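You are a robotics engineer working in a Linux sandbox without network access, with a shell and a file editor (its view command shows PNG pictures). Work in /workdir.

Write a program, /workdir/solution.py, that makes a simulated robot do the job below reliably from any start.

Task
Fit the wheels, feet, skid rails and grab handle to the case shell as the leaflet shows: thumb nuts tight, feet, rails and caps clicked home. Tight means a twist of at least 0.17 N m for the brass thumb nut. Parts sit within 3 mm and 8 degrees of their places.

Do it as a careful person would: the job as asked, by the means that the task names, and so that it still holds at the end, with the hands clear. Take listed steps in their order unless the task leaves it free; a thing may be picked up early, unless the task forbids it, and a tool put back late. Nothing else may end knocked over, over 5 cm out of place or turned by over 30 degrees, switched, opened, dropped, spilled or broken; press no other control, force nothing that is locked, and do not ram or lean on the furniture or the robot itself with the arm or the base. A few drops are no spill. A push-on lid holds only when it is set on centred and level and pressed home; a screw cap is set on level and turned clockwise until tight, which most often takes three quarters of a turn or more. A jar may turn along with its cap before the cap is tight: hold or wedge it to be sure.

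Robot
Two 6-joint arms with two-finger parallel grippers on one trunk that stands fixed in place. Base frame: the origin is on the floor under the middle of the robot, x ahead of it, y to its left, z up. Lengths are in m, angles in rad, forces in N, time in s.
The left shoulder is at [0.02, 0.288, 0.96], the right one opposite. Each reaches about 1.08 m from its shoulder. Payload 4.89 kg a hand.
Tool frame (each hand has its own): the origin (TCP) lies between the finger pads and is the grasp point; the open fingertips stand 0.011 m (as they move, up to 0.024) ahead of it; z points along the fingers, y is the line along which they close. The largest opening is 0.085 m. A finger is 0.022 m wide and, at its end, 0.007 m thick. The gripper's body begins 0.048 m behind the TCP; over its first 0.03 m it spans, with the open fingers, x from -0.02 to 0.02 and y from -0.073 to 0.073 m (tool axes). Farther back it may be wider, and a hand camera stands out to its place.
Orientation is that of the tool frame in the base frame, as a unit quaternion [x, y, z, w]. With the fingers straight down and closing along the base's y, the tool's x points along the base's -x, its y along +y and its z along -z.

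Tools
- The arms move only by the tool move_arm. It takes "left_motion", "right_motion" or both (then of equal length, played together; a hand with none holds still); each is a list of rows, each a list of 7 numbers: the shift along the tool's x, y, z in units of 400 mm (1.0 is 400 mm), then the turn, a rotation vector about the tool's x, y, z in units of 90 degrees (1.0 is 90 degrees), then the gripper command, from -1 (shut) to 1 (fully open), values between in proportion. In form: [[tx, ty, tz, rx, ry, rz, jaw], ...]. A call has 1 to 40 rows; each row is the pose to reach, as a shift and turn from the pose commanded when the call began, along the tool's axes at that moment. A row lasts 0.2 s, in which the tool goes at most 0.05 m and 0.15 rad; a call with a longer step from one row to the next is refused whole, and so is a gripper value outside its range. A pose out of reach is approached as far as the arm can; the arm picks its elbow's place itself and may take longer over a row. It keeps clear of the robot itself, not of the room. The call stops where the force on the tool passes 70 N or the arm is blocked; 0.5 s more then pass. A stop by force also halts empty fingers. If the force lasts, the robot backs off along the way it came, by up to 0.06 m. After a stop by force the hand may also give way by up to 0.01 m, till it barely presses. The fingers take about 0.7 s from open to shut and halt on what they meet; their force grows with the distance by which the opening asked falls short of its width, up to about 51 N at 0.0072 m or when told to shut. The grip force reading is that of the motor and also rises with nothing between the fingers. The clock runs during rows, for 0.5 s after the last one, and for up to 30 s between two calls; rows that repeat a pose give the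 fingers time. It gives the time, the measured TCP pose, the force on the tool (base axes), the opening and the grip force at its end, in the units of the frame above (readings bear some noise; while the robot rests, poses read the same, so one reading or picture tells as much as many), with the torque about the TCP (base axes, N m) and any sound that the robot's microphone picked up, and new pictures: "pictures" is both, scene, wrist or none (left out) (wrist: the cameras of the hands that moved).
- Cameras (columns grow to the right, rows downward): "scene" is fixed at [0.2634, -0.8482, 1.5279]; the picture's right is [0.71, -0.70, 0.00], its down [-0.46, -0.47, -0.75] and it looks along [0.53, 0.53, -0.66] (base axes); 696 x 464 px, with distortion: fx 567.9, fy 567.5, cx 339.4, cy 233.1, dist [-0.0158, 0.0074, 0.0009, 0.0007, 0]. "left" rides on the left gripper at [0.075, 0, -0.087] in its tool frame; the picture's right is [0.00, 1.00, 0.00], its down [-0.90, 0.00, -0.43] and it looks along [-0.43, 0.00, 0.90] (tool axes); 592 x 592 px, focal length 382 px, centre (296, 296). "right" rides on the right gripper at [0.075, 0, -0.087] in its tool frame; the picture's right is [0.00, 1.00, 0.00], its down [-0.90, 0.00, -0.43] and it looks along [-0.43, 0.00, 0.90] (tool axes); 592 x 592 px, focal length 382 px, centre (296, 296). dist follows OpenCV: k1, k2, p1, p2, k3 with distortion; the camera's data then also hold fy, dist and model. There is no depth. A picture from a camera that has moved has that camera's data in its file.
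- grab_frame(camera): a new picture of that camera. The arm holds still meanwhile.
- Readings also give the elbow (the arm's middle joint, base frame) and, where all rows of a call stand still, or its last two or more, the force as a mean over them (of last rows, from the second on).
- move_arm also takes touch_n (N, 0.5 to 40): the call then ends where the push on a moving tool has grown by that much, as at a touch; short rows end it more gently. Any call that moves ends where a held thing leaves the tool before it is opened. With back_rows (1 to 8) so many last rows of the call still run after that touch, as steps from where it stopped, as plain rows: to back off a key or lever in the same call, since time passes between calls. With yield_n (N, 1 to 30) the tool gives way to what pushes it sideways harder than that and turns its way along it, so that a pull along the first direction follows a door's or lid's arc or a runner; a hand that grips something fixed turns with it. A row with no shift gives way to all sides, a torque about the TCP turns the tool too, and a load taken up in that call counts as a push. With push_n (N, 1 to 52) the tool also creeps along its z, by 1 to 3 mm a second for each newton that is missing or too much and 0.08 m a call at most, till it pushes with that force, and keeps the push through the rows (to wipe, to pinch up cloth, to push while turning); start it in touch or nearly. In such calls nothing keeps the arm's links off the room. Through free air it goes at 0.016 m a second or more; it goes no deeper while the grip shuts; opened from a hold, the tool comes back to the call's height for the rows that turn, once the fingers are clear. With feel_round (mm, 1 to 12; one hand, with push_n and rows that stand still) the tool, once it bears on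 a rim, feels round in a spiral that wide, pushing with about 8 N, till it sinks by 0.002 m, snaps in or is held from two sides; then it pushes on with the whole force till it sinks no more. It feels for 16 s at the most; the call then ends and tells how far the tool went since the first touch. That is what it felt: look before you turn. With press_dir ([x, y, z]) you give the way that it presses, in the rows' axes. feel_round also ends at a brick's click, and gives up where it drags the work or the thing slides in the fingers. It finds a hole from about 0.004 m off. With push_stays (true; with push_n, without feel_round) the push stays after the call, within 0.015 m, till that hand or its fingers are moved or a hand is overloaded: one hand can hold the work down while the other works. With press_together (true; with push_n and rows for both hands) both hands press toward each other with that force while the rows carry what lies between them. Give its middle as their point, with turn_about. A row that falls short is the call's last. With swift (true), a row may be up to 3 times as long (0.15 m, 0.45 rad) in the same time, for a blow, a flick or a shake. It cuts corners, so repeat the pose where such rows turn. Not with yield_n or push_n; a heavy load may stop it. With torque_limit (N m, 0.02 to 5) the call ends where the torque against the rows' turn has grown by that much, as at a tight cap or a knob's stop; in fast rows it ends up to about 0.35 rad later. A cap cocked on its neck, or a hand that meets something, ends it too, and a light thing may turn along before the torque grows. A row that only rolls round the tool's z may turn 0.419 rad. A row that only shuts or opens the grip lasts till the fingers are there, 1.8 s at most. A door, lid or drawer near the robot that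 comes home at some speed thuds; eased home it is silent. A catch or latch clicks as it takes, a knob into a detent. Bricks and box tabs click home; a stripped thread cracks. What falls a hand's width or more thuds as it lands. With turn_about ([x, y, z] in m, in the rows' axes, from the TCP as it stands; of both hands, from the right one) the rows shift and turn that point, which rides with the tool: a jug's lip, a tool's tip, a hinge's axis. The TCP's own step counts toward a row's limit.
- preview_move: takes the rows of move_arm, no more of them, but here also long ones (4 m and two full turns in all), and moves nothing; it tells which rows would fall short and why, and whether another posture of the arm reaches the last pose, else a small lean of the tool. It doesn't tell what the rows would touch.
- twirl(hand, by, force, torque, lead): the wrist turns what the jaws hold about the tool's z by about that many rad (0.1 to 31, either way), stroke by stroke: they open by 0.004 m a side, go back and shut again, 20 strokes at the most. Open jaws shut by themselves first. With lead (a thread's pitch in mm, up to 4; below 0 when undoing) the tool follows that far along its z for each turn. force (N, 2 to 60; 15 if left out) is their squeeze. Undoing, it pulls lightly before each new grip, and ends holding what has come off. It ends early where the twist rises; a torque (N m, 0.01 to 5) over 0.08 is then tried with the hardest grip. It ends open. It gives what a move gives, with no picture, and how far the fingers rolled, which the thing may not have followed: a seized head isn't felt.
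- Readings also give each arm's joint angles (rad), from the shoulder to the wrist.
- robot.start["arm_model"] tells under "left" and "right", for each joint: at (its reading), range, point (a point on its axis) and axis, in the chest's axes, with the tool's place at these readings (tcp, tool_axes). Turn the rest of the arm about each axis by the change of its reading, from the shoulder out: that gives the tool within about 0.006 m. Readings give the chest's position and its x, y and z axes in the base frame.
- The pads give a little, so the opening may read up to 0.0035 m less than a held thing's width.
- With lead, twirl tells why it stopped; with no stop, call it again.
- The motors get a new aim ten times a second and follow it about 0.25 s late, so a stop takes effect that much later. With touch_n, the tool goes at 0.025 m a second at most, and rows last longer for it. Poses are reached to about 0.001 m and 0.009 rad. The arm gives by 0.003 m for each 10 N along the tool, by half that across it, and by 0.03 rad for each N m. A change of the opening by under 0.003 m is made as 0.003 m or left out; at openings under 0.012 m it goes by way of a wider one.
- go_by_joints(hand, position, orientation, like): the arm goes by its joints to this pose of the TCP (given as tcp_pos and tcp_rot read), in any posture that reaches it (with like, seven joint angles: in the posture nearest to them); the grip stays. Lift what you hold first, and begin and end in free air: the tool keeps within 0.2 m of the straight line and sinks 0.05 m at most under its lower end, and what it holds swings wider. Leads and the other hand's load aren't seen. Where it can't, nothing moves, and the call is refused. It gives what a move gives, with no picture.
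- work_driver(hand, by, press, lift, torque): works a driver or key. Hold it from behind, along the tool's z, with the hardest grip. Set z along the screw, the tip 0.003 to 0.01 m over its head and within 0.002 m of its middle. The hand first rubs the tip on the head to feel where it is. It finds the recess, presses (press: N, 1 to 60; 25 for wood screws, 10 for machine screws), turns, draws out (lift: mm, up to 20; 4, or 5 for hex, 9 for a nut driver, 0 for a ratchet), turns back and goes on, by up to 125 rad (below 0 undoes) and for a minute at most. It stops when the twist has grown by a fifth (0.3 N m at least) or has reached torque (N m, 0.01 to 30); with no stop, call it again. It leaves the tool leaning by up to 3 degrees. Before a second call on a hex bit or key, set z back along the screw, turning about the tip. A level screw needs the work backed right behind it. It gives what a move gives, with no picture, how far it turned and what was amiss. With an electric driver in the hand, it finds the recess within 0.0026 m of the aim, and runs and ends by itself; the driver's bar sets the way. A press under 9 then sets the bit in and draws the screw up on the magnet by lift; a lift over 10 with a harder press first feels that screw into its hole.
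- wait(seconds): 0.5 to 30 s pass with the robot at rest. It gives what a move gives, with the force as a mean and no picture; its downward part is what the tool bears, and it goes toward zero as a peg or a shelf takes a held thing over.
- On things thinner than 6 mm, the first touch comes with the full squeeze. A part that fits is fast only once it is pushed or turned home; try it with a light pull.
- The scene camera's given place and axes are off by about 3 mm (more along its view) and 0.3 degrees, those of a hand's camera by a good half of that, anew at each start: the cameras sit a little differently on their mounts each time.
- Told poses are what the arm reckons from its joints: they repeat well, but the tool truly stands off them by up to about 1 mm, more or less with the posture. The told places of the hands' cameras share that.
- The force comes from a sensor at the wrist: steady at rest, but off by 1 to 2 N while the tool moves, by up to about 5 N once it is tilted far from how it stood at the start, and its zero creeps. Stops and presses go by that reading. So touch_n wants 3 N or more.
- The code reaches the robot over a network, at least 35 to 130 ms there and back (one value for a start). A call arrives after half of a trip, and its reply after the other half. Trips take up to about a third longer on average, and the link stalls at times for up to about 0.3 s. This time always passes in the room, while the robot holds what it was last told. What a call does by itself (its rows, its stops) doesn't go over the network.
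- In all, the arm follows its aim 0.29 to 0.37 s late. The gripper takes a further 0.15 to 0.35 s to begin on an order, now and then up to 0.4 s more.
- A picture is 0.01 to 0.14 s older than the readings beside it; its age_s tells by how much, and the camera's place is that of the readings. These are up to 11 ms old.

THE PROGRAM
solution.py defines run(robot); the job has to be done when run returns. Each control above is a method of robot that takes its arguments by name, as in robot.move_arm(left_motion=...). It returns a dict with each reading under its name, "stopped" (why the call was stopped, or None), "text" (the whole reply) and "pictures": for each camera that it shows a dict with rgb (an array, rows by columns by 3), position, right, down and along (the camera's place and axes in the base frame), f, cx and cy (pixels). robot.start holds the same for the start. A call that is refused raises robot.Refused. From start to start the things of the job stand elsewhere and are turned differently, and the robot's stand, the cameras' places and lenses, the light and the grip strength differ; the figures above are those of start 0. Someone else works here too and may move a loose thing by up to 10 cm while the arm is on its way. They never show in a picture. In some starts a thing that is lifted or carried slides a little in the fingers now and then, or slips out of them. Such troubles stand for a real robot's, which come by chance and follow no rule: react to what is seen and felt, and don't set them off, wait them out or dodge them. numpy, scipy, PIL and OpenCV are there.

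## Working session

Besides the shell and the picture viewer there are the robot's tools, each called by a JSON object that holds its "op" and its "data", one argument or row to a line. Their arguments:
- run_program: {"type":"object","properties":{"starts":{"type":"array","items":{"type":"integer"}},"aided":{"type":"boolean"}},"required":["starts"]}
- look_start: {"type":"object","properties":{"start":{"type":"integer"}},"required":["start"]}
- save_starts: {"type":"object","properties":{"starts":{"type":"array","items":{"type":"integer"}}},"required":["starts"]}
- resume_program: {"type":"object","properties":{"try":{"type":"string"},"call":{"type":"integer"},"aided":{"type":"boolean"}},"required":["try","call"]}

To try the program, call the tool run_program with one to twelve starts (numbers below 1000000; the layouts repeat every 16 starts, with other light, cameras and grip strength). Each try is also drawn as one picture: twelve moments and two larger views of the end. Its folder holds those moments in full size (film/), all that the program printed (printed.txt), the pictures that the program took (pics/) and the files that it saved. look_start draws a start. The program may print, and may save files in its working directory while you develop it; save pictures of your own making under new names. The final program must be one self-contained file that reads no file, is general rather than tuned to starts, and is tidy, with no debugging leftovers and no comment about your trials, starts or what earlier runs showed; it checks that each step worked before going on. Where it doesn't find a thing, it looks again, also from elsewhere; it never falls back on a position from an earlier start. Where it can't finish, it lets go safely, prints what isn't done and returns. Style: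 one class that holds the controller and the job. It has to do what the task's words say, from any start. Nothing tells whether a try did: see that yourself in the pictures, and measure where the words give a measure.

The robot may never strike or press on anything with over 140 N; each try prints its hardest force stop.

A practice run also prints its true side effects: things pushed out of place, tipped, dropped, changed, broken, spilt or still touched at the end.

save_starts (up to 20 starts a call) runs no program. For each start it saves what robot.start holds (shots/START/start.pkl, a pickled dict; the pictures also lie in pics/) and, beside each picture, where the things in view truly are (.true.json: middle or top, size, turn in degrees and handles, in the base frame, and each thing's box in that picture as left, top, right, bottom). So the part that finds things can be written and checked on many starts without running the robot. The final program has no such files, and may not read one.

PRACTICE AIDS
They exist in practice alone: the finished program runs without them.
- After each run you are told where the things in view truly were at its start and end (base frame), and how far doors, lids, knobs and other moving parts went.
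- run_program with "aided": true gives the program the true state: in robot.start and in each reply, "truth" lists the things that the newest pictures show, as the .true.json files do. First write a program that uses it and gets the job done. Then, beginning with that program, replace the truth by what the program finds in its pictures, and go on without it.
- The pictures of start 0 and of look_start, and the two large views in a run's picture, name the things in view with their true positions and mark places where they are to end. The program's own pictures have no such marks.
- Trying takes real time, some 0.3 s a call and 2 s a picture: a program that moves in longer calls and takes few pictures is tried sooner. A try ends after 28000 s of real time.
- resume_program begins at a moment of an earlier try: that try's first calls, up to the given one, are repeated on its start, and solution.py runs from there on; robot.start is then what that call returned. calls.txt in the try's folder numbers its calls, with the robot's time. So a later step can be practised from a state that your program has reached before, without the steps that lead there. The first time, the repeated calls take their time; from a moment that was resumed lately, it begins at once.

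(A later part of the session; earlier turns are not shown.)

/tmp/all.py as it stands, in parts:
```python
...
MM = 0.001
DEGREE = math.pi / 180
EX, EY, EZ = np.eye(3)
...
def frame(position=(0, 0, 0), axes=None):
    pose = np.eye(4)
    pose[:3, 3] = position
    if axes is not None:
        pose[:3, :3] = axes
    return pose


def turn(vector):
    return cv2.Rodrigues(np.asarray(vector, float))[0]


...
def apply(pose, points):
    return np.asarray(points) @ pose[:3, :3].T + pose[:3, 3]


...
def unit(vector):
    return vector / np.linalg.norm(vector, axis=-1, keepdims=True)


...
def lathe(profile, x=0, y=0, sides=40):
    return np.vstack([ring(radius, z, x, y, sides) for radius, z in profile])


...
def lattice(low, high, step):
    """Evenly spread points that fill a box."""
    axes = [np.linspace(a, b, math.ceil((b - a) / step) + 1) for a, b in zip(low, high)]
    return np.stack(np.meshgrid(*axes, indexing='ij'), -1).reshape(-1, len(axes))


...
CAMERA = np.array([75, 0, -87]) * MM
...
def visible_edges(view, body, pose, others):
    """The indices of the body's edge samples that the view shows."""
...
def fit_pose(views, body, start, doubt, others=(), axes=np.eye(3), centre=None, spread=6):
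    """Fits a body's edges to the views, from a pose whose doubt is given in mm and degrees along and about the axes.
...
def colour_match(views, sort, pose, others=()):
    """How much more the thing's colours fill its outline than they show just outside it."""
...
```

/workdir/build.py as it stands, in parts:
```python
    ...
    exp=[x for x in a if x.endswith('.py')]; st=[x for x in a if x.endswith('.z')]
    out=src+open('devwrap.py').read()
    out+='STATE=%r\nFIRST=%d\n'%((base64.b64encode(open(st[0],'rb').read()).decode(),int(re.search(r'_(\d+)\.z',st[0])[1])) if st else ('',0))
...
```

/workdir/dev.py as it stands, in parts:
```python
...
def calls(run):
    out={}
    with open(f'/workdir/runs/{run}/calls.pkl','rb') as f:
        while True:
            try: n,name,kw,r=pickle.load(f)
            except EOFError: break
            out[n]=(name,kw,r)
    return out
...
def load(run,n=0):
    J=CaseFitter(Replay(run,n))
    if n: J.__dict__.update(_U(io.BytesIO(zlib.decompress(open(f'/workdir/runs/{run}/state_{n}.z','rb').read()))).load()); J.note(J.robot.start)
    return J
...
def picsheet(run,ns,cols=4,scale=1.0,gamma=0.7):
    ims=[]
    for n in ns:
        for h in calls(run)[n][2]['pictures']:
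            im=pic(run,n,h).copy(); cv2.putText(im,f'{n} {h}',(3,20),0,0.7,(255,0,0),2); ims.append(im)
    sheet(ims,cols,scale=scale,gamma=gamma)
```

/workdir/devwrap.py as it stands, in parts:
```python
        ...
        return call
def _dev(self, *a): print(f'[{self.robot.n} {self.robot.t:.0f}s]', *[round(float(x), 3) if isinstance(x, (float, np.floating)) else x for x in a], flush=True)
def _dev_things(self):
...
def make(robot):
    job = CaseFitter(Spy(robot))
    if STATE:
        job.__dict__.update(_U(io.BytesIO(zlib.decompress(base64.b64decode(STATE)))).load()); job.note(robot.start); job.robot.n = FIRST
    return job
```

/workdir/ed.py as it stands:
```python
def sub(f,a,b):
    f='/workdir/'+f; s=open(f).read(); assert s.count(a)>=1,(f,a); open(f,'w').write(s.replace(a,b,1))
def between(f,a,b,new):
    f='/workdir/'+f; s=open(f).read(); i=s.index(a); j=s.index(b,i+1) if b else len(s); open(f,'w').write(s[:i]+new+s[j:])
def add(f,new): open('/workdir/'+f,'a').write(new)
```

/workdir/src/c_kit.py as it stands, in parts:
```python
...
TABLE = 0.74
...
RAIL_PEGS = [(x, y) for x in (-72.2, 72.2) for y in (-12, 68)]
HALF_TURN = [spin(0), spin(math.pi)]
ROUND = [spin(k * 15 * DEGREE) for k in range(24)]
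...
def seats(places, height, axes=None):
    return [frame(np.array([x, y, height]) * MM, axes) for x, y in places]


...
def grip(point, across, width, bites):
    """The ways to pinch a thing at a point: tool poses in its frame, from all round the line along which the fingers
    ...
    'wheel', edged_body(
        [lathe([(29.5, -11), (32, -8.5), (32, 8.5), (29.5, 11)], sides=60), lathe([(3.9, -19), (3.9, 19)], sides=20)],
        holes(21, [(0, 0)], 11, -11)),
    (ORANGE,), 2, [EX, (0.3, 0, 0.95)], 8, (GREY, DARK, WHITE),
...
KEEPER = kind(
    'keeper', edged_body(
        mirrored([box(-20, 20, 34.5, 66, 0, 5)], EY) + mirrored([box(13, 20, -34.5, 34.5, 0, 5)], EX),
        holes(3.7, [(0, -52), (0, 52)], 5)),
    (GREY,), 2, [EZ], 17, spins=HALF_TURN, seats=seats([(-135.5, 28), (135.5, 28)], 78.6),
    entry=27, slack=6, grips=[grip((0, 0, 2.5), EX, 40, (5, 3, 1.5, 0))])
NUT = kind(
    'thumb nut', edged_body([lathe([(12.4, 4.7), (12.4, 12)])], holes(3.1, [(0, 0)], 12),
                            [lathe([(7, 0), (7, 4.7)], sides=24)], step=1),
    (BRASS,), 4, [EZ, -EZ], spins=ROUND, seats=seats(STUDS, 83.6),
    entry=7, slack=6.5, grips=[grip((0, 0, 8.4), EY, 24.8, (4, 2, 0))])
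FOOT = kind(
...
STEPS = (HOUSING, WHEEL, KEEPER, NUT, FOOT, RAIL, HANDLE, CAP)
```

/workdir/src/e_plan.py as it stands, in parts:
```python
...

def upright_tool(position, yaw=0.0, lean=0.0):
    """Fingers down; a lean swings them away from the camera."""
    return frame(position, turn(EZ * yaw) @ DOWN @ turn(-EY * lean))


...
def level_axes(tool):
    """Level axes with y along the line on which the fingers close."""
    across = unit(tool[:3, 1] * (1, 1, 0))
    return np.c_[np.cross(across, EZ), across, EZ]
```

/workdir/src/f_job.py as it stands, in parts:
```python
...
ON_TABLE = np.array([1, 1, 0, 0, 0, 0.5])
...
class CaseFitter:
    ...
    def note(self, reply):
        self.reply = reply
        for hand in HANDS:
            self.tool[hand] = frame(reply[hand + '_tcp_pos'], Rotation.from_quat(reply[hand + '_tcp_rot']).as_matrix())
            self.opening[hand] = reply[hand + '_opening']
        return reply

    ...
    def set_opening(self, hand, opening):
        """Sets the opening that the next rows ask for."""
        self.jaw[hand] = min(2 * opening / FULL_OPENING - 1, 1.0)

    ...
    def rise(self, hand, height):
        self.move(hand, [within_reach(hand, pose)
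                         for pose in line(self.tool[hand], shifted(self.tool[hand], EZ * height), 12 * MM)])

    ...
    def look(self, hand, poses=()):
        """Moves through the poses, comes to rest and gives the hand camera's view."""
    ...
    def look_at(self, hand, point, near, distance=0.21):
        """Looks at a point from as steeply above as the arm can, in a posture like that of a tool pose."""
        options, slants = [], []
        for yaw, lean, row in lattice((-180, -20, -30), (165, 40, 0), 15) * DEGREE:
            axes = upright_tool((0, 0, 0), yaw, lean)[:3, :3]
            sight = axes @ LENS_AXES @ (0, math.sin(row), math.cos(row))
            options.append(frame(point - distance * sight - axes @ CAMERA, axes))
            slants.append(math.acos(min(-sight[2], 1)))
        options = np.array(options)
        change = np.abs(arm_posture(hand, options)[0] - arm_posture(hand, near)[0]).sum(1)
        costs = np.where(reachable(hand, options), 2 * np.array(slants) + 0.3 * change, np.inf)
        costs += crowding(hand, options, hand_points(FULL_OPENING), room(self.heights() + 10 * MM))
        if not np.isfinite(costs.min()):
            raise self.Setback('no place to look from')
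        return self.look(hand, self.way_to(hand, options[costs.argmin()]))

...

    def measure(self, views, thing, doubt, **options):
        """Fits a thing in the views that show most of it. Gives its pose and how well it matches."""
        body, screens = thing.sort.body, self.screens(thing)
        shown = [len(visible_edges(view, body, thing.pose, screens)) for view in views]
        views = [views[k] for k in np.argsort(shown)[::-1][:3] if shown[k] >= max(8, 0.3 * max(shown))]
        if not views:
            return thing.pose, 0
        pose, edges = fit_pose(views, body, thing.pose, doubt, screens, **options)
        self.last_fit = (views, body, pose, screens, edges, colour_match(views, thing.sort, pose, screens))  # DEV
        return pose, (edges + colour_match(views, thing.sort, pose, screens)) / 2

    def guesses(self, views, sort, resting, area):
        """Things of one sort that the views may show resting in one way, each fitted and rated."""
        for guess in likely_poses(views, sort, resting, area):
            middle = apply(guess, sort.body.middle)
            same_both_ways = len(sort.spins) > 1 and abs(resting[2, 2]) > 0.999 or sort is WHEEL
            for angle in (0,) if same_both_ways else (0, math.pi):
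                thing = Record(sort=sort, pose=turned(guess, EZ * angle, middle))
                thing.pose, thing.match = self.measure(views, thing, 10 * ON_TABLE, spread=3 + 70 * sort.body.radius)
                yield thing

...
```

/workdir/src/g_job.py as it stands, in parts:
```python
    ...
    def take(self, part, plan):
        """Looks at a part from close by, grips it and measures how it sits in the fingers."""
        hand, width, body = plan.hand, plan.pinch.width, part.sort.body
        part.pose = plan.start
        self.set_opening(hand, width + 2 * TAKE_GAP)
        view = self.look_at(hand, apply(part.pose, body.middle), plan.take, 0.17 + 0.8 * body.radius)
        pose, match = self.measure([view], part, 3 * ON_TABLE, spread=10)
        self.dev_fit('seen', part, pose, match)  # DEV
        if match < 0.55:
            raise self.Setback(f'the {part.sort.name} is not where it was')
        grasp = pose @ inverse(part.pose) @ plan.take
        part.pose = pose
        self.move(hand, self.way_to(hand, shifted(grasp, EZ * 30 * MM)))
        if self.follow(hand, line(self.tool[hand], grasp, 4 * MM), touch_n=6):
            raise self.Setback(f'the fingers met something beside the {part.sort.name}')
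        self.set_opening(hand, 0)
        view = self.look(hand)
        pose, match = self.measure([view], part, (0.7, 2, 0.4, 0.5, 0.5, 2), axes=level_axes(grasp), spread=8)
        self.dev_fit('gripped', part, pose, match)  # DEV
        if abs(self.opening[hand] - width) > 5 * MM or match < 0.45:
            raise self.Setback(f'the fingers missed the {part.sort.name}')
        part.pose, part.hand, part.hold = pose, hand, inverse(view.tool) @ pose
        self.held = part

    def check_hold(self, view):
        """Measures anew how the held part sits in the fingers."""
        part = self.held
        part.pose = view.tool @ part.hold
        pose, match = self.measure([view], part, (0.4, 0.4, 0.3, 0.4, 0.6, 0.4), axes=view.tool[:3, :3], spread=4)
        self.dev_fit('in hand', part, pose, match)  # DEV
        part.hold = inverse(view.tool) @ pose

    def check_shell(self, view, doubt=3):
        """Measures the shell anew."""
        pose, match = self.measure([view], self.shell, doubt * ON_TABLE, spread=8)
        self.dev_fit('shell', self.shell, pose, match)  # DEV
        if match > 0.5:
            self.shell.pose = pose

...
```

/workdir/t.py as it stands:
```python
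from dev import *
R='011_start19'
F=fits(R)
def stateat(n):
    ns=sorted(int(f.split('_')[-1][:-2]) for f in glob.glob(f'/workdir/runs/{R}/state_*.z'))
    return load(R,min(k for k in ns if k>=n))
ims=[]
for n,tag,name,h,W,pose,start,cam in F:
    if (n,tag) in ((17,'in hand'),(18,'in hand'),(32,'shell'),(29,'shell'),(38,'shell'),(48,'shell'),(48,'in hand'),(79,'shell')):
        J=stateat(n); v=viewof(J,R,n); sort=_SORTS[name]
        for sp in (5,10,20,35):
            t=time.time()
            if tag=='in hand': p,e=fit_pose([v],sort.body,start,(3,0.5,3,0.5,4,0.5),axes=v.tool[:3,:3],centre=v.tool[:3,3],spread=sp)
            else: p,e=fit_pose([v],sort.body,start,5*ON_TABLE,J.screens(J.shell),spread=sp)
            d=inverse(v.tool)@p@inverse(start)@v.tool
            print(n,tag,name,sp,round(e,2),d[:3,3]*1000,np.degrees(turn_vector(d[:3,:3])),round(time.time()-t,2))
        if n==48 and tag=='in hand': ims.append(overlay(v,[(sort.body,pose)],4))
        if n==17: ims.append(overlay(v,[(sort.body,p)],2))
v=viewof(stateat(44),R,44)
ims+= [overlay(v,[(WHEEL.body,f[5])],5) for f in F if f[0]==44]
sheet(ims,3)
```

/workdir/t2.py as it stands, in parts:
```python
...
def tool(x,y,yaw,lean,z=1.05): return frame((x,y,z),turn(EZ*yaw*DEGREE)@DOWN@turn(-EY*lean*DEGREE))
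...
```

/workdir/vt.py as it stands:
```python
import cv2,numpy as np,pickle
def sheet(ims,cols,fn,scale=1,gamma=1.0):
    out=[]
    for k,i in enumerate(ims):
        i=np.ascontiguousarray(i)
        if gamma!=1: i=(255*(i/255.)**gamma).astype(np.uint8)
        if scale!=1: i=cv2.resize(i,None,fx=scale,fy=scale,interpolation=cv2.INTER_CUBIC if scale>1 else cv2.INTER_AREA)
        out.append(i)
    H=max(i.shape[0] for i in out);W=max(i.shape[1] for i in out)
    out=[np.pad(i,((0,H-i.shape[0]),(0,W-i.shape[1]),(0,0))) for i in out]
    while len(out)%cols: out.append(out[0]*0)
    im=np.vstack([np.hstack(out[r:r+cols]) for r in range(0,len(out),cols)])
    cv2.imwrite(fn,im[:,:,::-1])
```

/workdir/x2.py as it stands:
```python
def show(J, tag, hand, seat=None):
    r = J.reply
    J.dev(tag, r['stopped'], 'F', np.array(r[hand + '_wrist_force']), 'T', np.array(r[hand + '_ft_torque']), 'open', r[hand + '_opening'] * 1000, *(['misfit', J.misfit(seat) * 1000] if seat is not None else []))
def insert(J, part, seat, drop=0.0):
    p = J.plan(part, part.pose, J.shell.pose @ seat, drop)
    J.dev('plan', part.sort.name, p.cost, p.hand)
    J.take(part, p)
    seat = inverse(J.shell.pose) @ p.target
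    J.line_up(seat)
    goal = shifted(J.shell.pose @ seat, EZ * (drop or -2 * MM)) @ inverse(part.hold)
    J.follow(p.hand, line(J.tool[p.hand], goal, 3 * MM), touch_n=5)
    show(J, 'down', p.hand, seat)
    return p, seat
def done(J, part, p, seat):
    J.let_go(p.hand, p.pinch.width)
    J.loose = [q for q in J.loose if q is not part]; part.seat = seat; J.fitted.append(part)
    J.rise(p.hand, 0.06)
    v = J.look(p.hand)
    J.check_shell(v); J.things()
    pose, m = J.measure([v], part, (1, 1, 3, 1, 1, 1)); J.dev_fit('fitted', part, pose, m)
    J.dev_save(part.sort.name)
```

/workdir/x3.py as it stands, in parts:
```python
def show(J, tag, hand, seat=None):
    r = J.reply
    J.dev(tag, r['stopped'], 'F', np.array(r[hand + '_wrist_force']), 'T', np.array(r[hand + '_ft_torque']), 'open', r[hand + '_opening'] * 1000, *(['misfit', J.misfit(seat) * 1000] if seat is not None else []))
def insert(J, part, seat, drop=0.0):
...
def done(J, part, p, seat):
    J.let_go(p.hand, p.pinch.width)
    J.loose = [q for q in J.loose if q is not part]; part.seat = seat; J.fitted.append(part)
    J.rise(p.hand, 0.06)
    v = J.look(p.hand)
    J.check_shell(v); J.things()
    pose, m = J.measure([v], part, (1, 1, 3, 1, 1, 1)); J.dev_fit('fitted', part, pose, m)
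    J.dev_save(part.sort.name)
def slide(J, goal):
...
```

View /workdir/v/a.png

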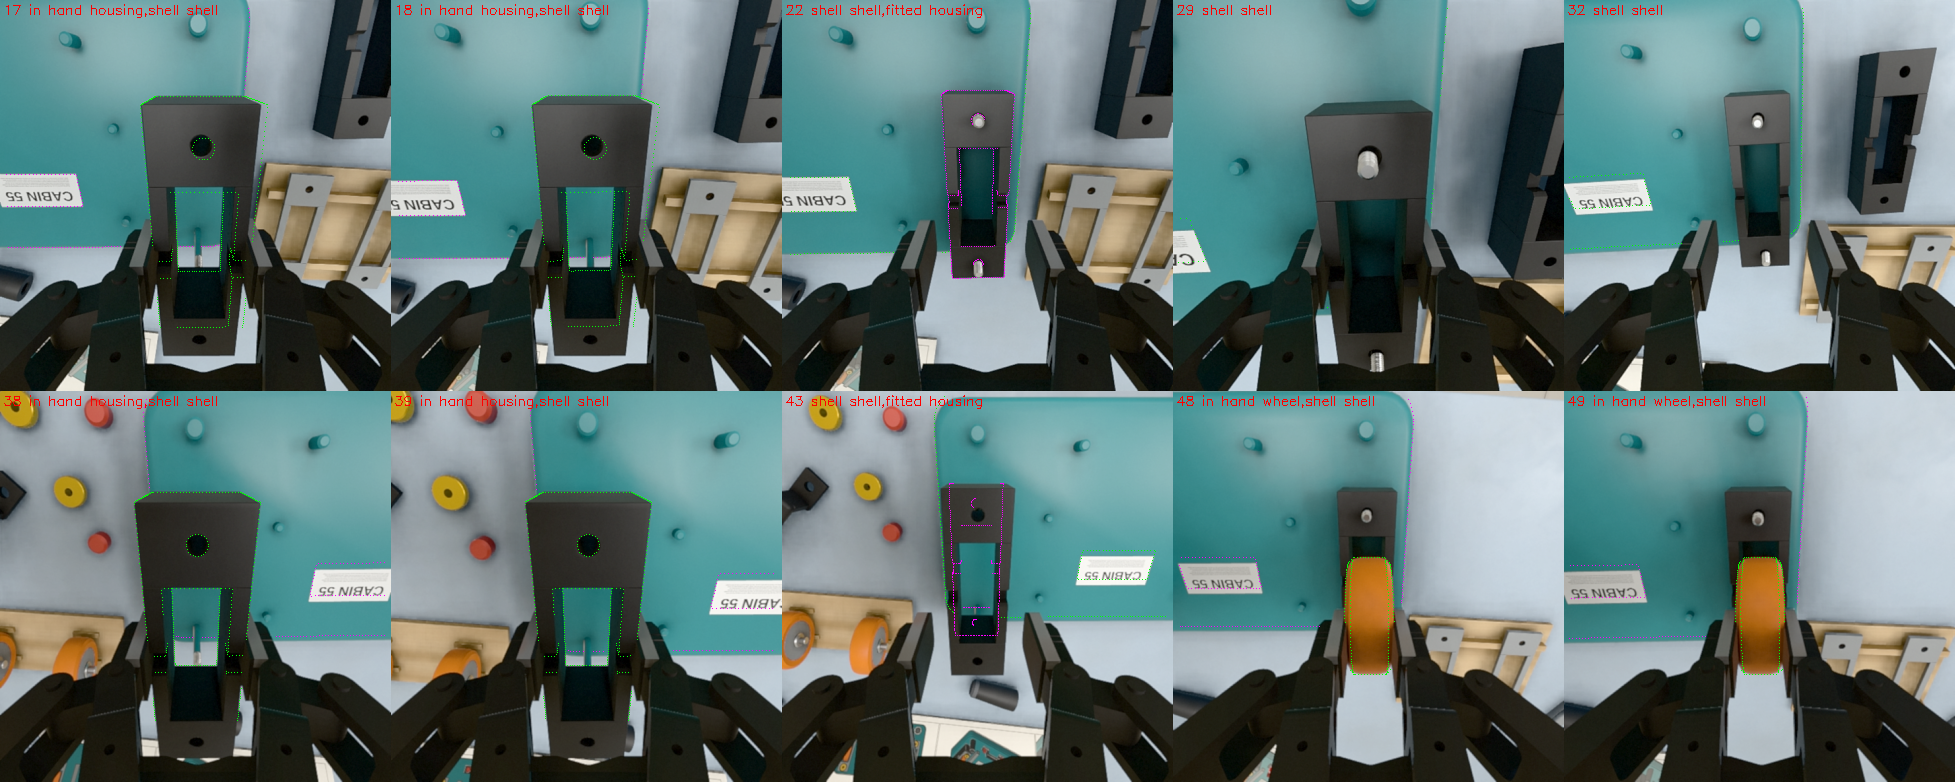

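```bash
cd /workdir && cat >> dev.py <<'E'
SORTS=_SORTS
def stateat(R,n):
    ns=sorted(int(f.split('_')[-1][:-2]) for f in glob.glob(f'/workdir/runs/{R}/state_*.z'))
    return load(R,min([k for k in ns if k>=n]+[ns[-1]]))
E
sed -i 's/_SORTS/SORTS/; s/^def stateat(n):/def stateat0(n):/; s/stateat(n)/stateat(R,n)/; s/stateat(44)/stateat(R,44)/' t.py; python t.py
```

```text
17 in hand housing 5 0.51 [-0.19 -0.21  4.15] [0.76 0.7  0.26] 0.03
17 in hand housing 10 0.7 [ 0.02 -0.6   5.61] [ 0.14 -0.22  0.17] 0.03
17 in hand housing 20 0.73 [ 0.07 -0.61  5.79] [ 0.1  -0.32  0.14] 0.05
17 in hand housing 35 0.73 [ 0.08 -0.61  5.79] [ 0.1  -0.33  0.14] 0.07
18 in hand housing 5 0.51 [-0.23 -0.44  3.21] [-0.31  0.47  0.14] 0.02
18 in hand housing 10 0.72 [-0.21 -0.82  4.78] [-0.86 -0.12  0.07] 0.03
18 in hand housing 20 0.72 [-0.19 -0.82  4.81] [-0.86 -0.13  0.07] 0.05
18 in hand housing 35 0.72 [-0.19 -0.83  4.81] [-0.87 -0.14  0.08] 0.07
29 shell shell 5 0.36 [ 0.83 -0.66 -0.01] [-0.   0.  -0.7] 0.02
29 shell shell 10 0.77 [ 2.23 -0.81 -0.01] [-0.01  0.01 -2.04] 0.03
29 shell shell 20 0.76 [ 2.29 -0.78 -0.01] [-0.01  0.01 -2.07] 0.04
29 shell shell 35 0.76 [ 2.31 -0.78 -0.01] [-0.01  0.01 -2.08] 0.04
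32 shell shell 5 0.49 [-0.29 -0.12  0.  ] [ 0.   -0.    0.05] 0.03
32 shell shell 10 0.51 [-1.58 -0.04  0.01] [ 0.   -0.    0.04] 0.03
32 shell shell 20 0.94 [-7.18  0.28  0.03] [-0.  0. -0.] 0.05
32 shell shell 35 0.94 [-7.18  0.28  0.03] [-0.  0. -0.] 0.06
38 shell shell 5 0.28 [-0.36  0.48  0.  ] [ 0.    0.   -0.49] 0.03
38 shell shell 10 0.66 [-6.11  0.52 -0.01] [ 0.    0.   -0.48] 0.03
38 shell shell 20 0.67 [-6.14  0.51 -0.01] [ 0.    0.   -0.47] 0.05
38 shell shell 35 0.67 [-6.14  0.51 -0.01] [ 0.    0.   -0.46] 0.06
48 in hand wheel 5 0.44 [-0.28 -0.12 -0.27] [-0.37  0.61 -0.29] 0.02
48 in hand wheel 10 0.43 [-0.55 -0.18 -0.24] [-0.37  0.99 -0.16] 0.02
48 in hand wheel 20 0.44 [-0.68 -0.2  -0.25] [-0.38  1.22 -0.11] 0.03
48 in hand wheel 35 0.43 [-0.66 -0.21 -0.26] [-0.41  1.2  -0.12] 0.04
48 shell shell 5 0.48 [-1.47 -1.17 -0.  ] [-0.   -0.    0.58] 0.03
48 shell shell 10 0.48 [-1.47 -1.17 -0.  ] [-0.   -0.    0.58] 0.03
48 shell shell 20 0.88 [-6.92 -1.11 -0.01] [-0.   -0.    0.51] 0.05
48 shell shell 35 0.88 [-6.92 -1.11 -0.01] [-0.   -0.    0.51] 0.06
79 shell shell 5 0.33 [-1.1   0.67  0.4 ] [-0.12 -0.   -0.34] 0.03
79 shell shell 10 0.34 [-1.14  0.67  0.41] [-0.13 -0.   -0.35] 0.03
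79 shell shell 20 0.69 [-6.28  0.68  2.27] [-0.12 -0.   -0.33] 0.04
79 shell shell 35 0.69 [-6.28  0.68  2.27] [-0.12 -0.   -0.33] 0.05
```

View /workdir/v/a.png

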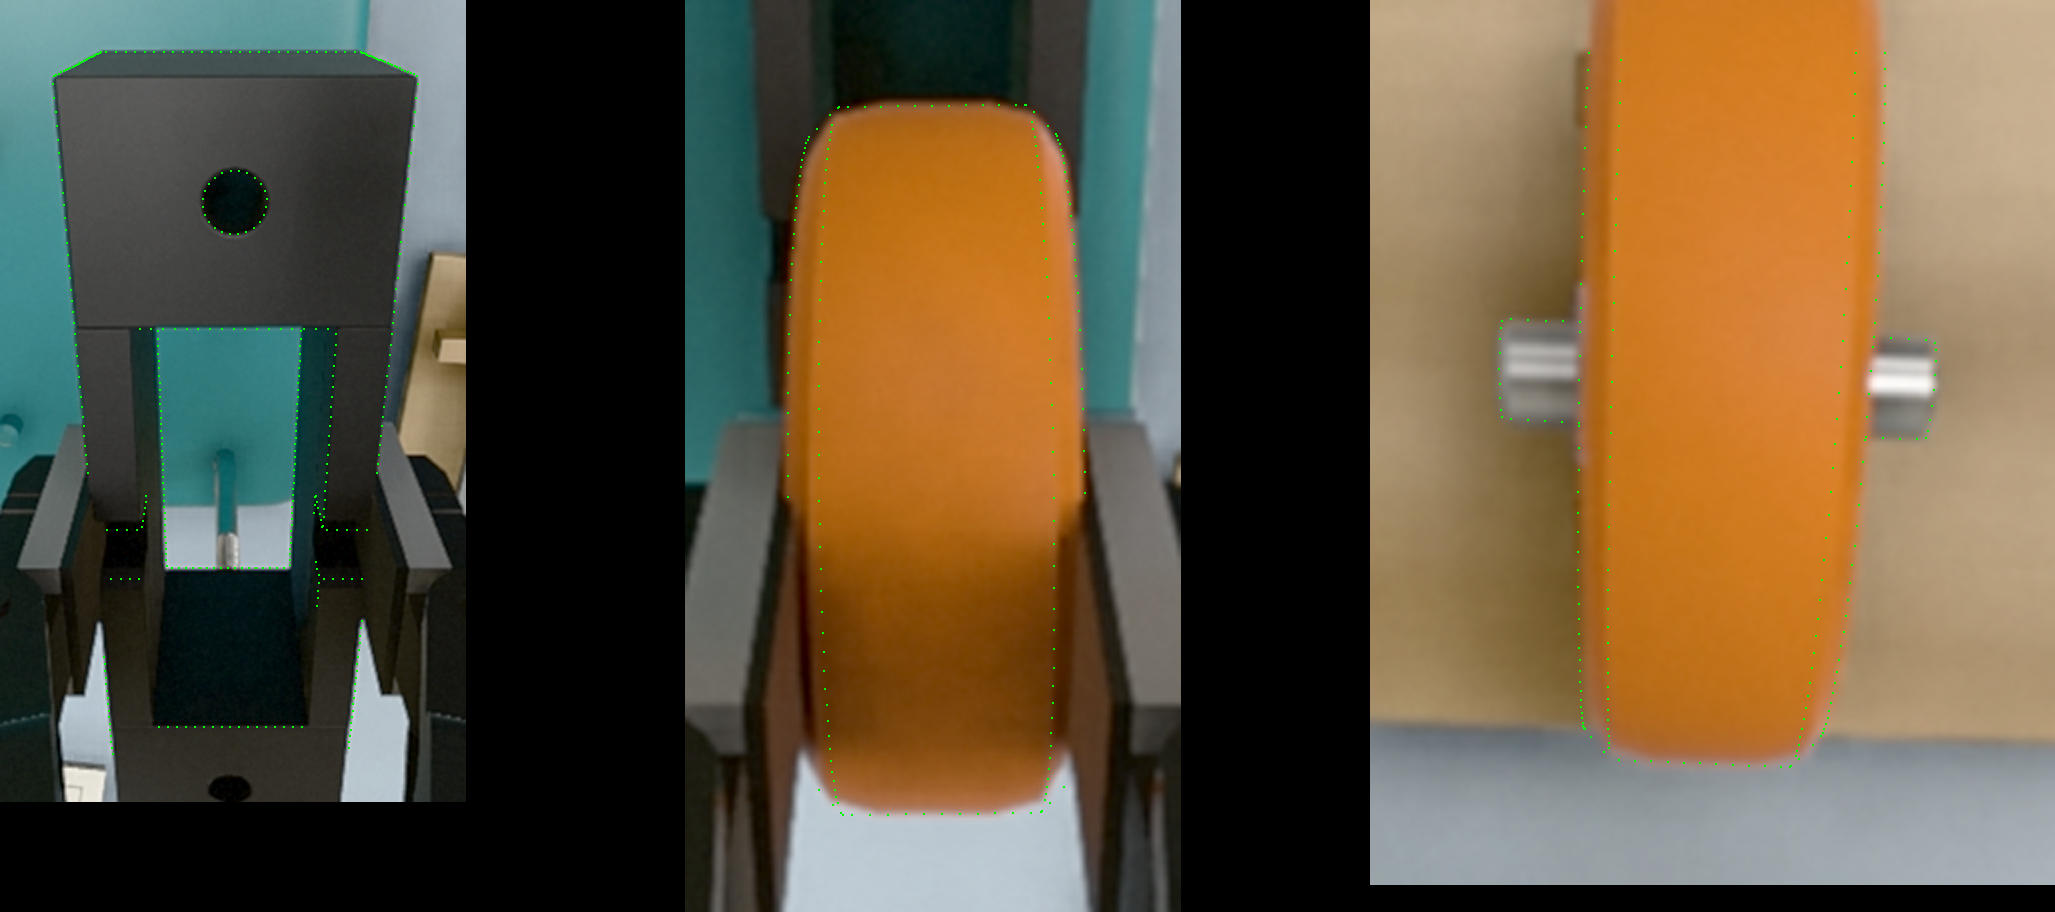

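```bash
cd /workdir && python - <<'E'
from ed import *
sub('src/c_kit.py',"""        [lathe([(29.5, -11), (32, -8.5), (32, 8.5), (29.5, 11)], sides=60), lathe([(3.9, -19), (3.9, 19)], sides=20)],
""","""        [lathe([(radius, side * z) for radius, z in TYRE for side in (-1, 1)], sides=60),
         lathe([(3.9, -19), (3.9, 19)], sides=20)],
""")
sub('src/c_kit.py',"HALF_TURN =","TYRE = ((32.1, 4), (31.4, 7.6), (30, 9.8), (28.2, 10.8), (26, 11))\nHALF_TURN =")
between('src/f_job.py',"    def measure(self","    def guesses",'''    def measure(self, views, thing, *searches, **options):
        """Fits a thing in the views that show most of it, with one search after the other, each a doubt and a spread
        in pixels. Gives its pose and how well it matches."""
        body, screens = thing.sort.body, self.screens(thing)
        shown = [len(visible_edges(view, body, thing.pose, screens)) for view in views]
        views = [views[k] for k in np.argsort(shown)[::-1][:3] if shown[k] >= max(8, 0.3 * max(shown))]
        best, best_match = thing.pose, 0
        for doubt, spread in searches if views else ():
            pose, edges = fit_pose(views, body, thing.pose, doubt, screens, spread=spread, **options)
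            match = (edges + colour_match(views, thing.sort, pose, screens)) / 2
            if match > best_match + 0.025:
                best, best_match = pose, match
                self.last_fit = (views, body, pose, screens, edges, 2 * match - edges)  # DEV
        return best, best_match

''')
sub('src/f_job.py',"self.measure(views, thing, 10 * ON_TABLE, spread=3 + 70 * sort.body.radius)","self.measure(views, thing, (10 * ON_TABLE, 3 + 70 * sort.body.radius))")
between('src/f_job.py',"        options, slants = [], []","        options = np.array(options)",'''        options, slants = [], []
        for yaw, lean in lattice((-180, -30), (165, 45), 15) * DEGREE:
            axes = upright_tool((0, 0, 0), yaw, lean)[:3, :3]
            options.append(frame(point - axes @ (distance * CLEAR_SIGHT + CAMERA), axes))
            slants.append(math.acos(min(-axes[2] @ CLEAR_SIGHT, 1)))
''')
between('src/e_plan.py',"LENS_AXES","\n\ndef upright_tool","CLEAR_SIGHT = unit(np.array([-0.17, 0, 1]))\n")
sub('src/g_job.py',"part, 3 * ON_TABLE, spread=10)","part, (3 * ON_TABLE, 8), (10 * ON_TABLE, 25))")
sub('src/g_job.py',"part, (0.7, 2, 0.4, 0.5, 0.5, 2), axes=level_axes(grasp), spread=8)","part, ((0.7, 2, 0.4, 0.5, 0.5, 2), 8), ((4, 4, 1, 1, 1, 4), 25),\n                                   axes=level_axes(grasp))")
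sub('src/g_job.py',"part, (0.4, 0.4, 0.3, 0.4, 0.6, 0.4), axes=view.tool[:3, :3], spread=4)","part, ((0.4, 0.4, 0.3, 0.4, 0.6, 0.4), 4), ((1, 0.5, 4, 0.5, 2, 0.5), 12),\n                                   ((3, 0.5, 6, 0.5, 5, 0.5), 30), axes=level_axes(view.tool),\n                                   centre=apply(view.tool, EZ * 15 * MM))")
sub('src/g_job.py',"self.shell, doubt * ON_TABLE, spread=8)","self.shell, (2 * ON_TABLE, 6), (10 * ON_TABLE, 30))")
sub('src/g_job.py',"def check_shell(self, view, doubt=3)","def check_shell(self, view)")
sub('src/c_kit.py',"grips=[grip((0, 0, 8.4), EY, 24.8, (4, 2, 0))]","grips=[grip((0, 0, 8.4), EY, 24.8, (6, 4, 2))]")
sub('devwrap.py',"def _dev(self, *a): print(f'[{self.robot.n} {self.robot.t:.0f}s]', *[round(float(x), 3) if isinstance(x, (float, np.floating)) else x for x in a], flush=True)",
"def _dev(self, *a): print(f'[{self.robot.n} {self.robot.t:.0f}s]', *[round(float(x), 3) if isinstance(x, (float, np.floating)) else (x.split(' (')[0] + ' TOUCH' if isinstance(x, str) and 'changed by as much' in x else x) for x in a], flush=True)")
sub('x2.py',"(1, 1, 3, 1, 1, 1))","((1, 1, 1, 1, 1, 1), 5), ((1, 1, 6, 2, 2, 1), 20))")
E
sed -n '/^def slide/,/dev_save/p' x3.py >> x2.py
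cat x2.py > x3.py; cat >> x3.py <<'E'
def run(robot):
    J = make(robot)
    goal = frame((0.72, -0.1, TABLE), turn(EZ * -90 * DEGREE))
    for sort in STEPS[:3]:
        for part, seat in zip([q for q in J.loose if q.sort is sort], sort.seats):
            p, seat = insert(J, part, seat, 0.004 * (sort is KEEPER))
            done(J, part, p, seat)
            if len(J.fitted) == 1: slide(J, goal)
    part = [q for q in J.loose if q.sort is NUT][0]
    p, seat = insert(J, part, NUT.seats[2])
    J.dev_save('nut down')
    J.look(p.hand)
    for k in range(6):
        r = J.note(J.robot.twirl(hand=p.hand, by=6.3, lead=1, torque=0.26)); print(r['text'][:400])
        show(J, 'twirl', p.hand, seat)
        J.set_opening(p.hand, 0.034)
        v = J.look(p.hand)
        part.pose = J.shell.pose @ seat; J.held = None
        pose, m = J.measure([v], part, ((0.5, 0.5, 8, 0, 0, 0), 30)); J.dev_fit('nut', part, pose, m); J.held = part
        J.rise(p.hand, 1 * MM)
E
python build.py x3.py runs/010_start19/state_12.z
```

```text
1202 lines
```

{"op": "resume_program", "data": {
  "try": "010_start19",
  "call": 12,
  "aided": true
}}

```text
start 19: the program ran to its end; ended at 360 s after 99 calls; force stops 0; side effects: none; picture: runs/012_start19/film.png
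truly, at the start (base frame, m): teal case shell middle [0.807, -0.113, 0.785], turned -87.0 degrees; black wheel housing middle [0.723, 0.142, 0.759], turned -86.0 degrees; orange case wheel middle [0.878, -0.349, 0.78], turned 178.0 degrees; grey axle keeper middle [0.894, 0.218, 0.759], turned -90.0 degrees; black wheel housing middle [0.713, 0.222, 0.759], turned -102.0 degrees; orange case wheel middle [0.875, -0.439, 0.78], turned 178.0 degrees; grey axle keeper middle [0.893, 0.128, 0.759], turned -90.0 degrees; black grab handle middle [0.753, -0.44, 0.757], turned 135.0 degrees; black case foot middle [0.976, -0.199, 0.754], turned -106.0 degrees; grey skid rail middle [0.95, 0.337, 0.748], turned -116.0 degrees; red handle cap middle [0.654, -0.314, 0.747], turned 74.0 degrees; black case foot middle [1.03, -0.54, 0.754], turned -53.0 degrees; grey skid rail middle [0.734, 0.349, 0.748], turned 33.0 degrees; red handle cap middle [0.754, -0.324, 0.747], turned -115.0 degrees; brass thumb nut middle [0.783, -0.565, 0.746], turned -18.0 degrees; brass thumb nut middle [0.719, -0.545, 0.746], turned -30.0 degrees
truly, at the end (base frame, m): teal case shell middle [0.731, -0.1, 0.785], turned -87.0 degrees; black wheel housing middle [0.768, -0.233, 0.799], turned -86.0 degrees; orange case wheel middle [0.768, -0.232, 0.814], turned -176.0 degrees; grey axle keeper middle [0.753, 0.037, 0.833], turned -87.0 degrees; black wheel housing middle [0.752, 0.036, 0.799], turned -87.0 degrees; orange case wheel middle [0.752, 0.036, 0.814], turned -177.0 degrees; grey axle keeper middle [0.766, -0.233, 0.821], turned -86.0 degrees; black grab handle middle [0.753, -0.44, 0.757], turned 135.0 degrees; black case foot middle [0.976, -0.199, 0.754], turned -106.0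 degrees; grey skid rail middle [0.95, 0.337, 0.748], turned -116.0 degrees; red handle cap middle [0.654, -0.314, 0.747], turned 74.0 degrees; black case foot middle [1.03, -0.54, 0.754], turned -53.0 degrees; grey skid rail middle [0.734, 0.349, 0.748], turned 33.0 degrees; red handle cap middle [0.754, -0.324, 0.747], turned -115.0 degrees; brass thumb nut middle [0.715, -0.236, 0.835], turned -41.0 degrees; brass thumb nut middle [0.719, -0.545, 0.746], turned -30.0 degrees

left_opening: 0.0456
left_grasp_force: 0.0
left_joint angles: [-0.651, -0.22, 0.0, 1.997, 1.773, 1.574, -0.648]
left_elbow: [-0.0101, 0.3579, 1.375]
right_tcp_pos: [0.716, -0.2353, 0.866]
right_tcp_rot:
[100 340s] twirl the jaws are shut, and hold nothing F [ 0.  -0.9  0.3] T [ 0.11 -0.01 -0.01] open 0.0 misfit [ 1.27  0.76 16.86]
[101 342s] nut thumb nut e0.75 c0.94 [-0.37 -0.2   5.96] [ 0. -0. -0.] 
  [103] twirl: fingers rolled: 0.0 | strokes: 0 | stopped: the jaws are shut, and hold nothing
time: 345.7
left_tcp_pos: [0.4513, 0.5503, 1.0524]
left_tcp_rot: [-0.002, 1.0, 0.0, -0.003]
left_wrist_force: [0.4, 0.4, 0.8]
left_mean force: [0.29, 0.42, 0.71]
left_ft_torque: [-0.04, 0.06, 0.0]
left_opening: 0.0456
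left_grasp_force: 0.0
left_joint angles: [-0.651, -0.22, 0.0, 1.997, 1.773, 1.574, -0.648]
left_elbow: [-0.0101, 0.3579, 1.375]
right_tcp_pos: [0.7158, -0.2355, 0.8668]
right_tcp_rot
[103 346s] twirl the jaws are shut, and hold nothing F [-0.8 -0.8  0.1] T [ 0.09 -0.13  0.  ] open 0.0 misfit [ 1.07  0.56 17.66]
[104 348s] nut thumb nut e0.77 c0.94 [-0.49 -0.34  6.32] [ 0. -0.  0.] 
  [106] twirl: fingers rolled: 0.0 | strokes: 0 | stopped: the jaws are shut, and hold nothing
time: 351.5
left_tcp_pos: [0.4514, 0.5503, 1.0524]
left_tcp_rot: [-0.002, 1.0, 0.0, -0.003]
left_wrist_force: [0.4, 0.5, 0.7]
left_mean force: [0.29, 0.38, 0.74]
left_ft_torque: [-0.06, 0.06, 0.0]
left_opening: 0.0456
left_grasp_force: 0.1
left_joint angles: [-0.651, -0.22, 0.0, 1.997, 1.773, 1.574, -0.648]
left_elbow: [-0.0101, 0.3579, 1.375]
right_tcp_pos: [0.7159, -0.2355, 0.8678]
right_tcp_rot
[106 352s] twirl the jaws are shut, and hold nothing F [-0.6 -0.5  0.2] T [ 0.06 -0.09  0.01] open 0.0 misfit [ 1.17  0.56 18.66]
[107 354s] nut thumb nut e0.80 c0.95 [-0.62 -0.28  6.47] [ 0. -0. -0.] 
  [109] twirl: fingers rolled: 0.0 | strokes: 0 | stopped: the jaws are shut, and hold nothing
time: 357.4
left_tcp_pos: [0.4514, 0.5503, 1.0524]
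left_tcp_rot: [-0.002, 1.0, 0.0, -0.003]
left_wrist_force: [0.4, 0.4, 0.7]
left_mean force: [0.32, 0.36, 0.73]
left_ft_torque: [-0.04, 0.06, 0.0]
left_opening: 0.0456
left_grasp_force: 0.0
left_joint angles: [-0.651, -0.22, 0.0, 1.997, 1.773, 1.574, -0.648]
left_elbow: [-0.0101, 0.3579, 1.375]
right_tcp_pos: [0.716, -0.2354, 0.869]
right_tcp_rot: 
[109 357s] twirl the jaws are shut, and hold nothing F [-0.5 -0.5  0.1] T [ 0.05 -0.08  0.  ] open 0.0 misfit [ 1.27  0.66 19.86]
[110 359s] nut thumb nut e0.81 c0.95 [-0.73 -0.26  6.35] [ 0. -0. -0.]
```

```bash
cd /workdir && grep -E '^ *\[' runs/012_start19/printed.txt | cut -c1-200 | grep -v -E 'in hand|seen|====' | head -62; python -c "
from dev import *
picsheet('012_start19',[n for n,c in calls('012_start19').items() if c[2]['pictures'] and n in (70,74,80,84,91,92,94,96)],cols=4,scale=0.8)"
```

```text
[12 0s] plan housing 0.102 left
[16 63s] gripped housing e0.59 c0.71 [ 0.33 -0.51 -0.07] [ 0.12  0.01 -0.01] open 40.0
[17 67s] shell shell e0.98 c0.99 [0.94 0.54 0.  ] [-0.   -0.   -0.14] 
[18 69s] shell shell e0.94 c0.99 [0.03 0.26 0.  ] [-0.   -0.   -0.07] 
[18 69s] off [ 0.02 -0.49 55.83]
[19 74s] down stopped in row 20 TOUCH F [ 0.7  0.1 -0.6] T [-0.04  0.16  0.02] open 40.0 misfit [ 1.02  0.16 -0.07]
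[22 79s] shell shell e0.94 c0.97 [ 0.08 -0.13 -0.  ] [-0.   -0.   -0.17] 
[22 79s] fitted housing e0.69 c0.85 [ 0.21  0.25 -0.14] [0.08 0.4  0.32] 
[22 79s] plan 0.103 left
[28 96s] gripped shell e0.98 c0.95 [0.49 0.16 0.16] [-0.13  0.08 -0.22] open 40.0
[29 100s] slid None F [ 3.   3.4 -0.2] T [-0.33  0.15  0.54] open 40.3
[29 100s] shell shell e0.58 c0.88 [ 2.97 -1.92  0.  ] [ 0.   -0.    1.44] 
[32 105s] shell shell e0.84 c0.98 [5.66 0.95 0.  ] [ 0.   -0.    0.57] 
[32 105s] plan housing 0.102 right
[37 129s] gripped housing e0.49 c0.66 [ 0.29 -1.24  0.28] [-0.06  0.01 -0.18] open 40.0
[38 134s] shell shell e0.85 c0.99 [-0.81  0.48  0.  ] [ 0.   -0.    0.61] 
[39 136s] shell shell e0.84 c0.99 [0.06 0.15 0.  ] [ 0.   -0.    0.07] 
[39 136s] off [-0.13 -0.5  56.33]
[40 137s] down stopped in row 4 TOUCH F [-1.1 -0.4 -0.8] T [ 0.04 -0.04  0.  ] open 40.0 misfit [-0.7  -0.3  51.23]
[43 142s] shell shell e0.90 c0.98 [-0.25 -0.42  0.  ] [-0.   -0.   -0.12] 
[43 142s] fitted housing e0.65 c0.85 [-1.35  0.17  0.8 ] [ 0.04  0.37 -0.04] 
[43 142s] plan wheel 0.101 right
[47 153s] gripped wheel e0.77 c1.00 [-0.03 -0.72  0.7 ] [ 0.51  0.14 -0.46] open 22.1
[48 158s] shell shell e0.82 c0.95 [ 0.28 -0.59  0.  ] [ 0.   -0.   -0.45] 
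[49 160s] shell shell e0.83 c0.93 [0.06 0.07 0.  ] [ 0.   -0.   -0.02] 
[49 160s] off [-0.12 -0.06 42.6 ]
[50 164s] down stopped in row 15 TOUCH F [-1.1 -0.6 -0.1] T [ 0.06 -0.04  0.  ] open 22.1 misfit [-0.89 -0.16  5.7 ]
[53 169s] shell shell e0.83 c0.97 [-0.26 -0.25  0.  ] [ 0.   -0.    0.03] 
[53 169s] fitted wheel e0.75 c0.98 [-0.88 -1.41  3.59] [ 0.01 -0.07 -0.52] 
[53 169s] plan wheel 0.1 right
[57 181s] gripped wheel e0.77 c0.99 [-0.45 -0.61  0.86] [ 0.23  0.01 -0.25] open 22.1
[58 184s] shell shell e0.90 c0.98 [0.1  1.04 0.  ] [ 0.   -0.    0.41] 
[59 186s] shell shell e0.86 c0.98 [ 0.14 -0.21  0.  ] [-0.   -0.    0.03] 
[59 186s] off [-0.24 -0.33 41.95]
[60 190s] down stopped in row 15 TOUCH F [-0.6 -0.2  0.9] T [ 0.03 -0.1   0.02] open 22.1 misfit [-0.7   0.37  1.94]
[63 195s] shell shell e0.84 c0.99 [ 0.03 -0.15  0.  ] [-0.   -0.   -0.02] 
[63 195s] fitted wheel e0.80 c0.99 [-0.97  0.21  3.99] [0.2  1.22 0.35] 
[63 195s] plan keeper 0.202 left
[68 214s] gripped keeper e0.78 c0.86 [ 0.35  0.37 -0.3 ] [-0.05 -0.49 -0.15] open 40.0
[69 218s] shell shell e0.86 c0.99 [ 0.63 -0.17  0.  ] [ 0.   -0.   -0.66] 
[70 220s] shell shell e0.82 c0.99 [0.22 0.06 0.  ] [ 0.   -0.   -0.12] 
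[70 220s] off [-0.28  0.56 31.57]
[71 223s] down stopped in row 10 TOUCH F [ 0.6 -0.1  1.5] T [0.   0.09 0.  ] open 40.0 misfit [ 0.16  0.51 12.87]
[74 228s] shell shell e0.87 c0.97 [-0.65  0.15  0.  ] [ 0.   -0.    0.21] 
[74 228s] fitted keeper e0.59 c0.87 [ 0.92 -0.15  9.49] [-0.15  2.3  -0.66] 
[74 228s] plan keeper 1.431 left
[78 239s] gripped keeper e0.76 c0.80 [ 0.29 -0.79 -0.54] [ 0.   -0.2  -0.22] open 40.0
[79 243s] shell shell e0.92 c0.99 [1.09 0.69 0.  ] [-0.   -0.    0.62] 
[80 245s] shell shell e0.94 c0.99 [-0.22  0.05  0.  ] [ 0.   -0.   -0.05] 
[80 245s] off [ 0.07  0.12 32.15]
[81 248s] down stopped in row 10 TOUCH F [ 1.4 -1.1  0.7] T [0.12 0.21 0.07] open 40.0 misfit [ 0.2   0.06 12.49]
[84 253s] shell shell e0.91 c0.96 [0.07 0.   0.  ] [-0.   -0.   -0.09] 
[84 253s] fitted keeper e0.47 c0.71 [-1.36 -0.27  9.66] [-2.4   3.16 -0.07] 
[84 253s] plan thumb nut 0.1 right
[89 275s] gripped thumb nut e0.78 c0.96 [-0.24 -1.4  -0.05] [-0.43 -0.92 -0.21] open 23.5
[90 279s] shell shell e0.62 c0.98 [-0.77 -0.78  0.  ] [-0.   -0.   -0.12] 
[91 281s] shell shell e0.63 c0.99 [-0.12 -0.49  0.  ] [ 0.   -0.   -0.56] 
[91 281s] off [ 1.52  0.25 12.76]
[92 283s] down stopped in row 3 TOUCH F [-0.4 -0.5  1.9] T [ 0.03 -0.09  0.01] open 23.5 misfit [ 1.52  0.45 12.66]
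  [94] twirl: fingers rolled: 6.301 | strokes: 4
[94 314s] twirl None F [-0.3  0.   0.1] T [-0.02 -0.06 -0.02] open 35.6 misfit [ 0.89  0.33 11.67]
[95 316s] nut thumb nut e0.70 c0.95 [-0.4   0.56  6.95] [ 0. -0. -0.] 
```

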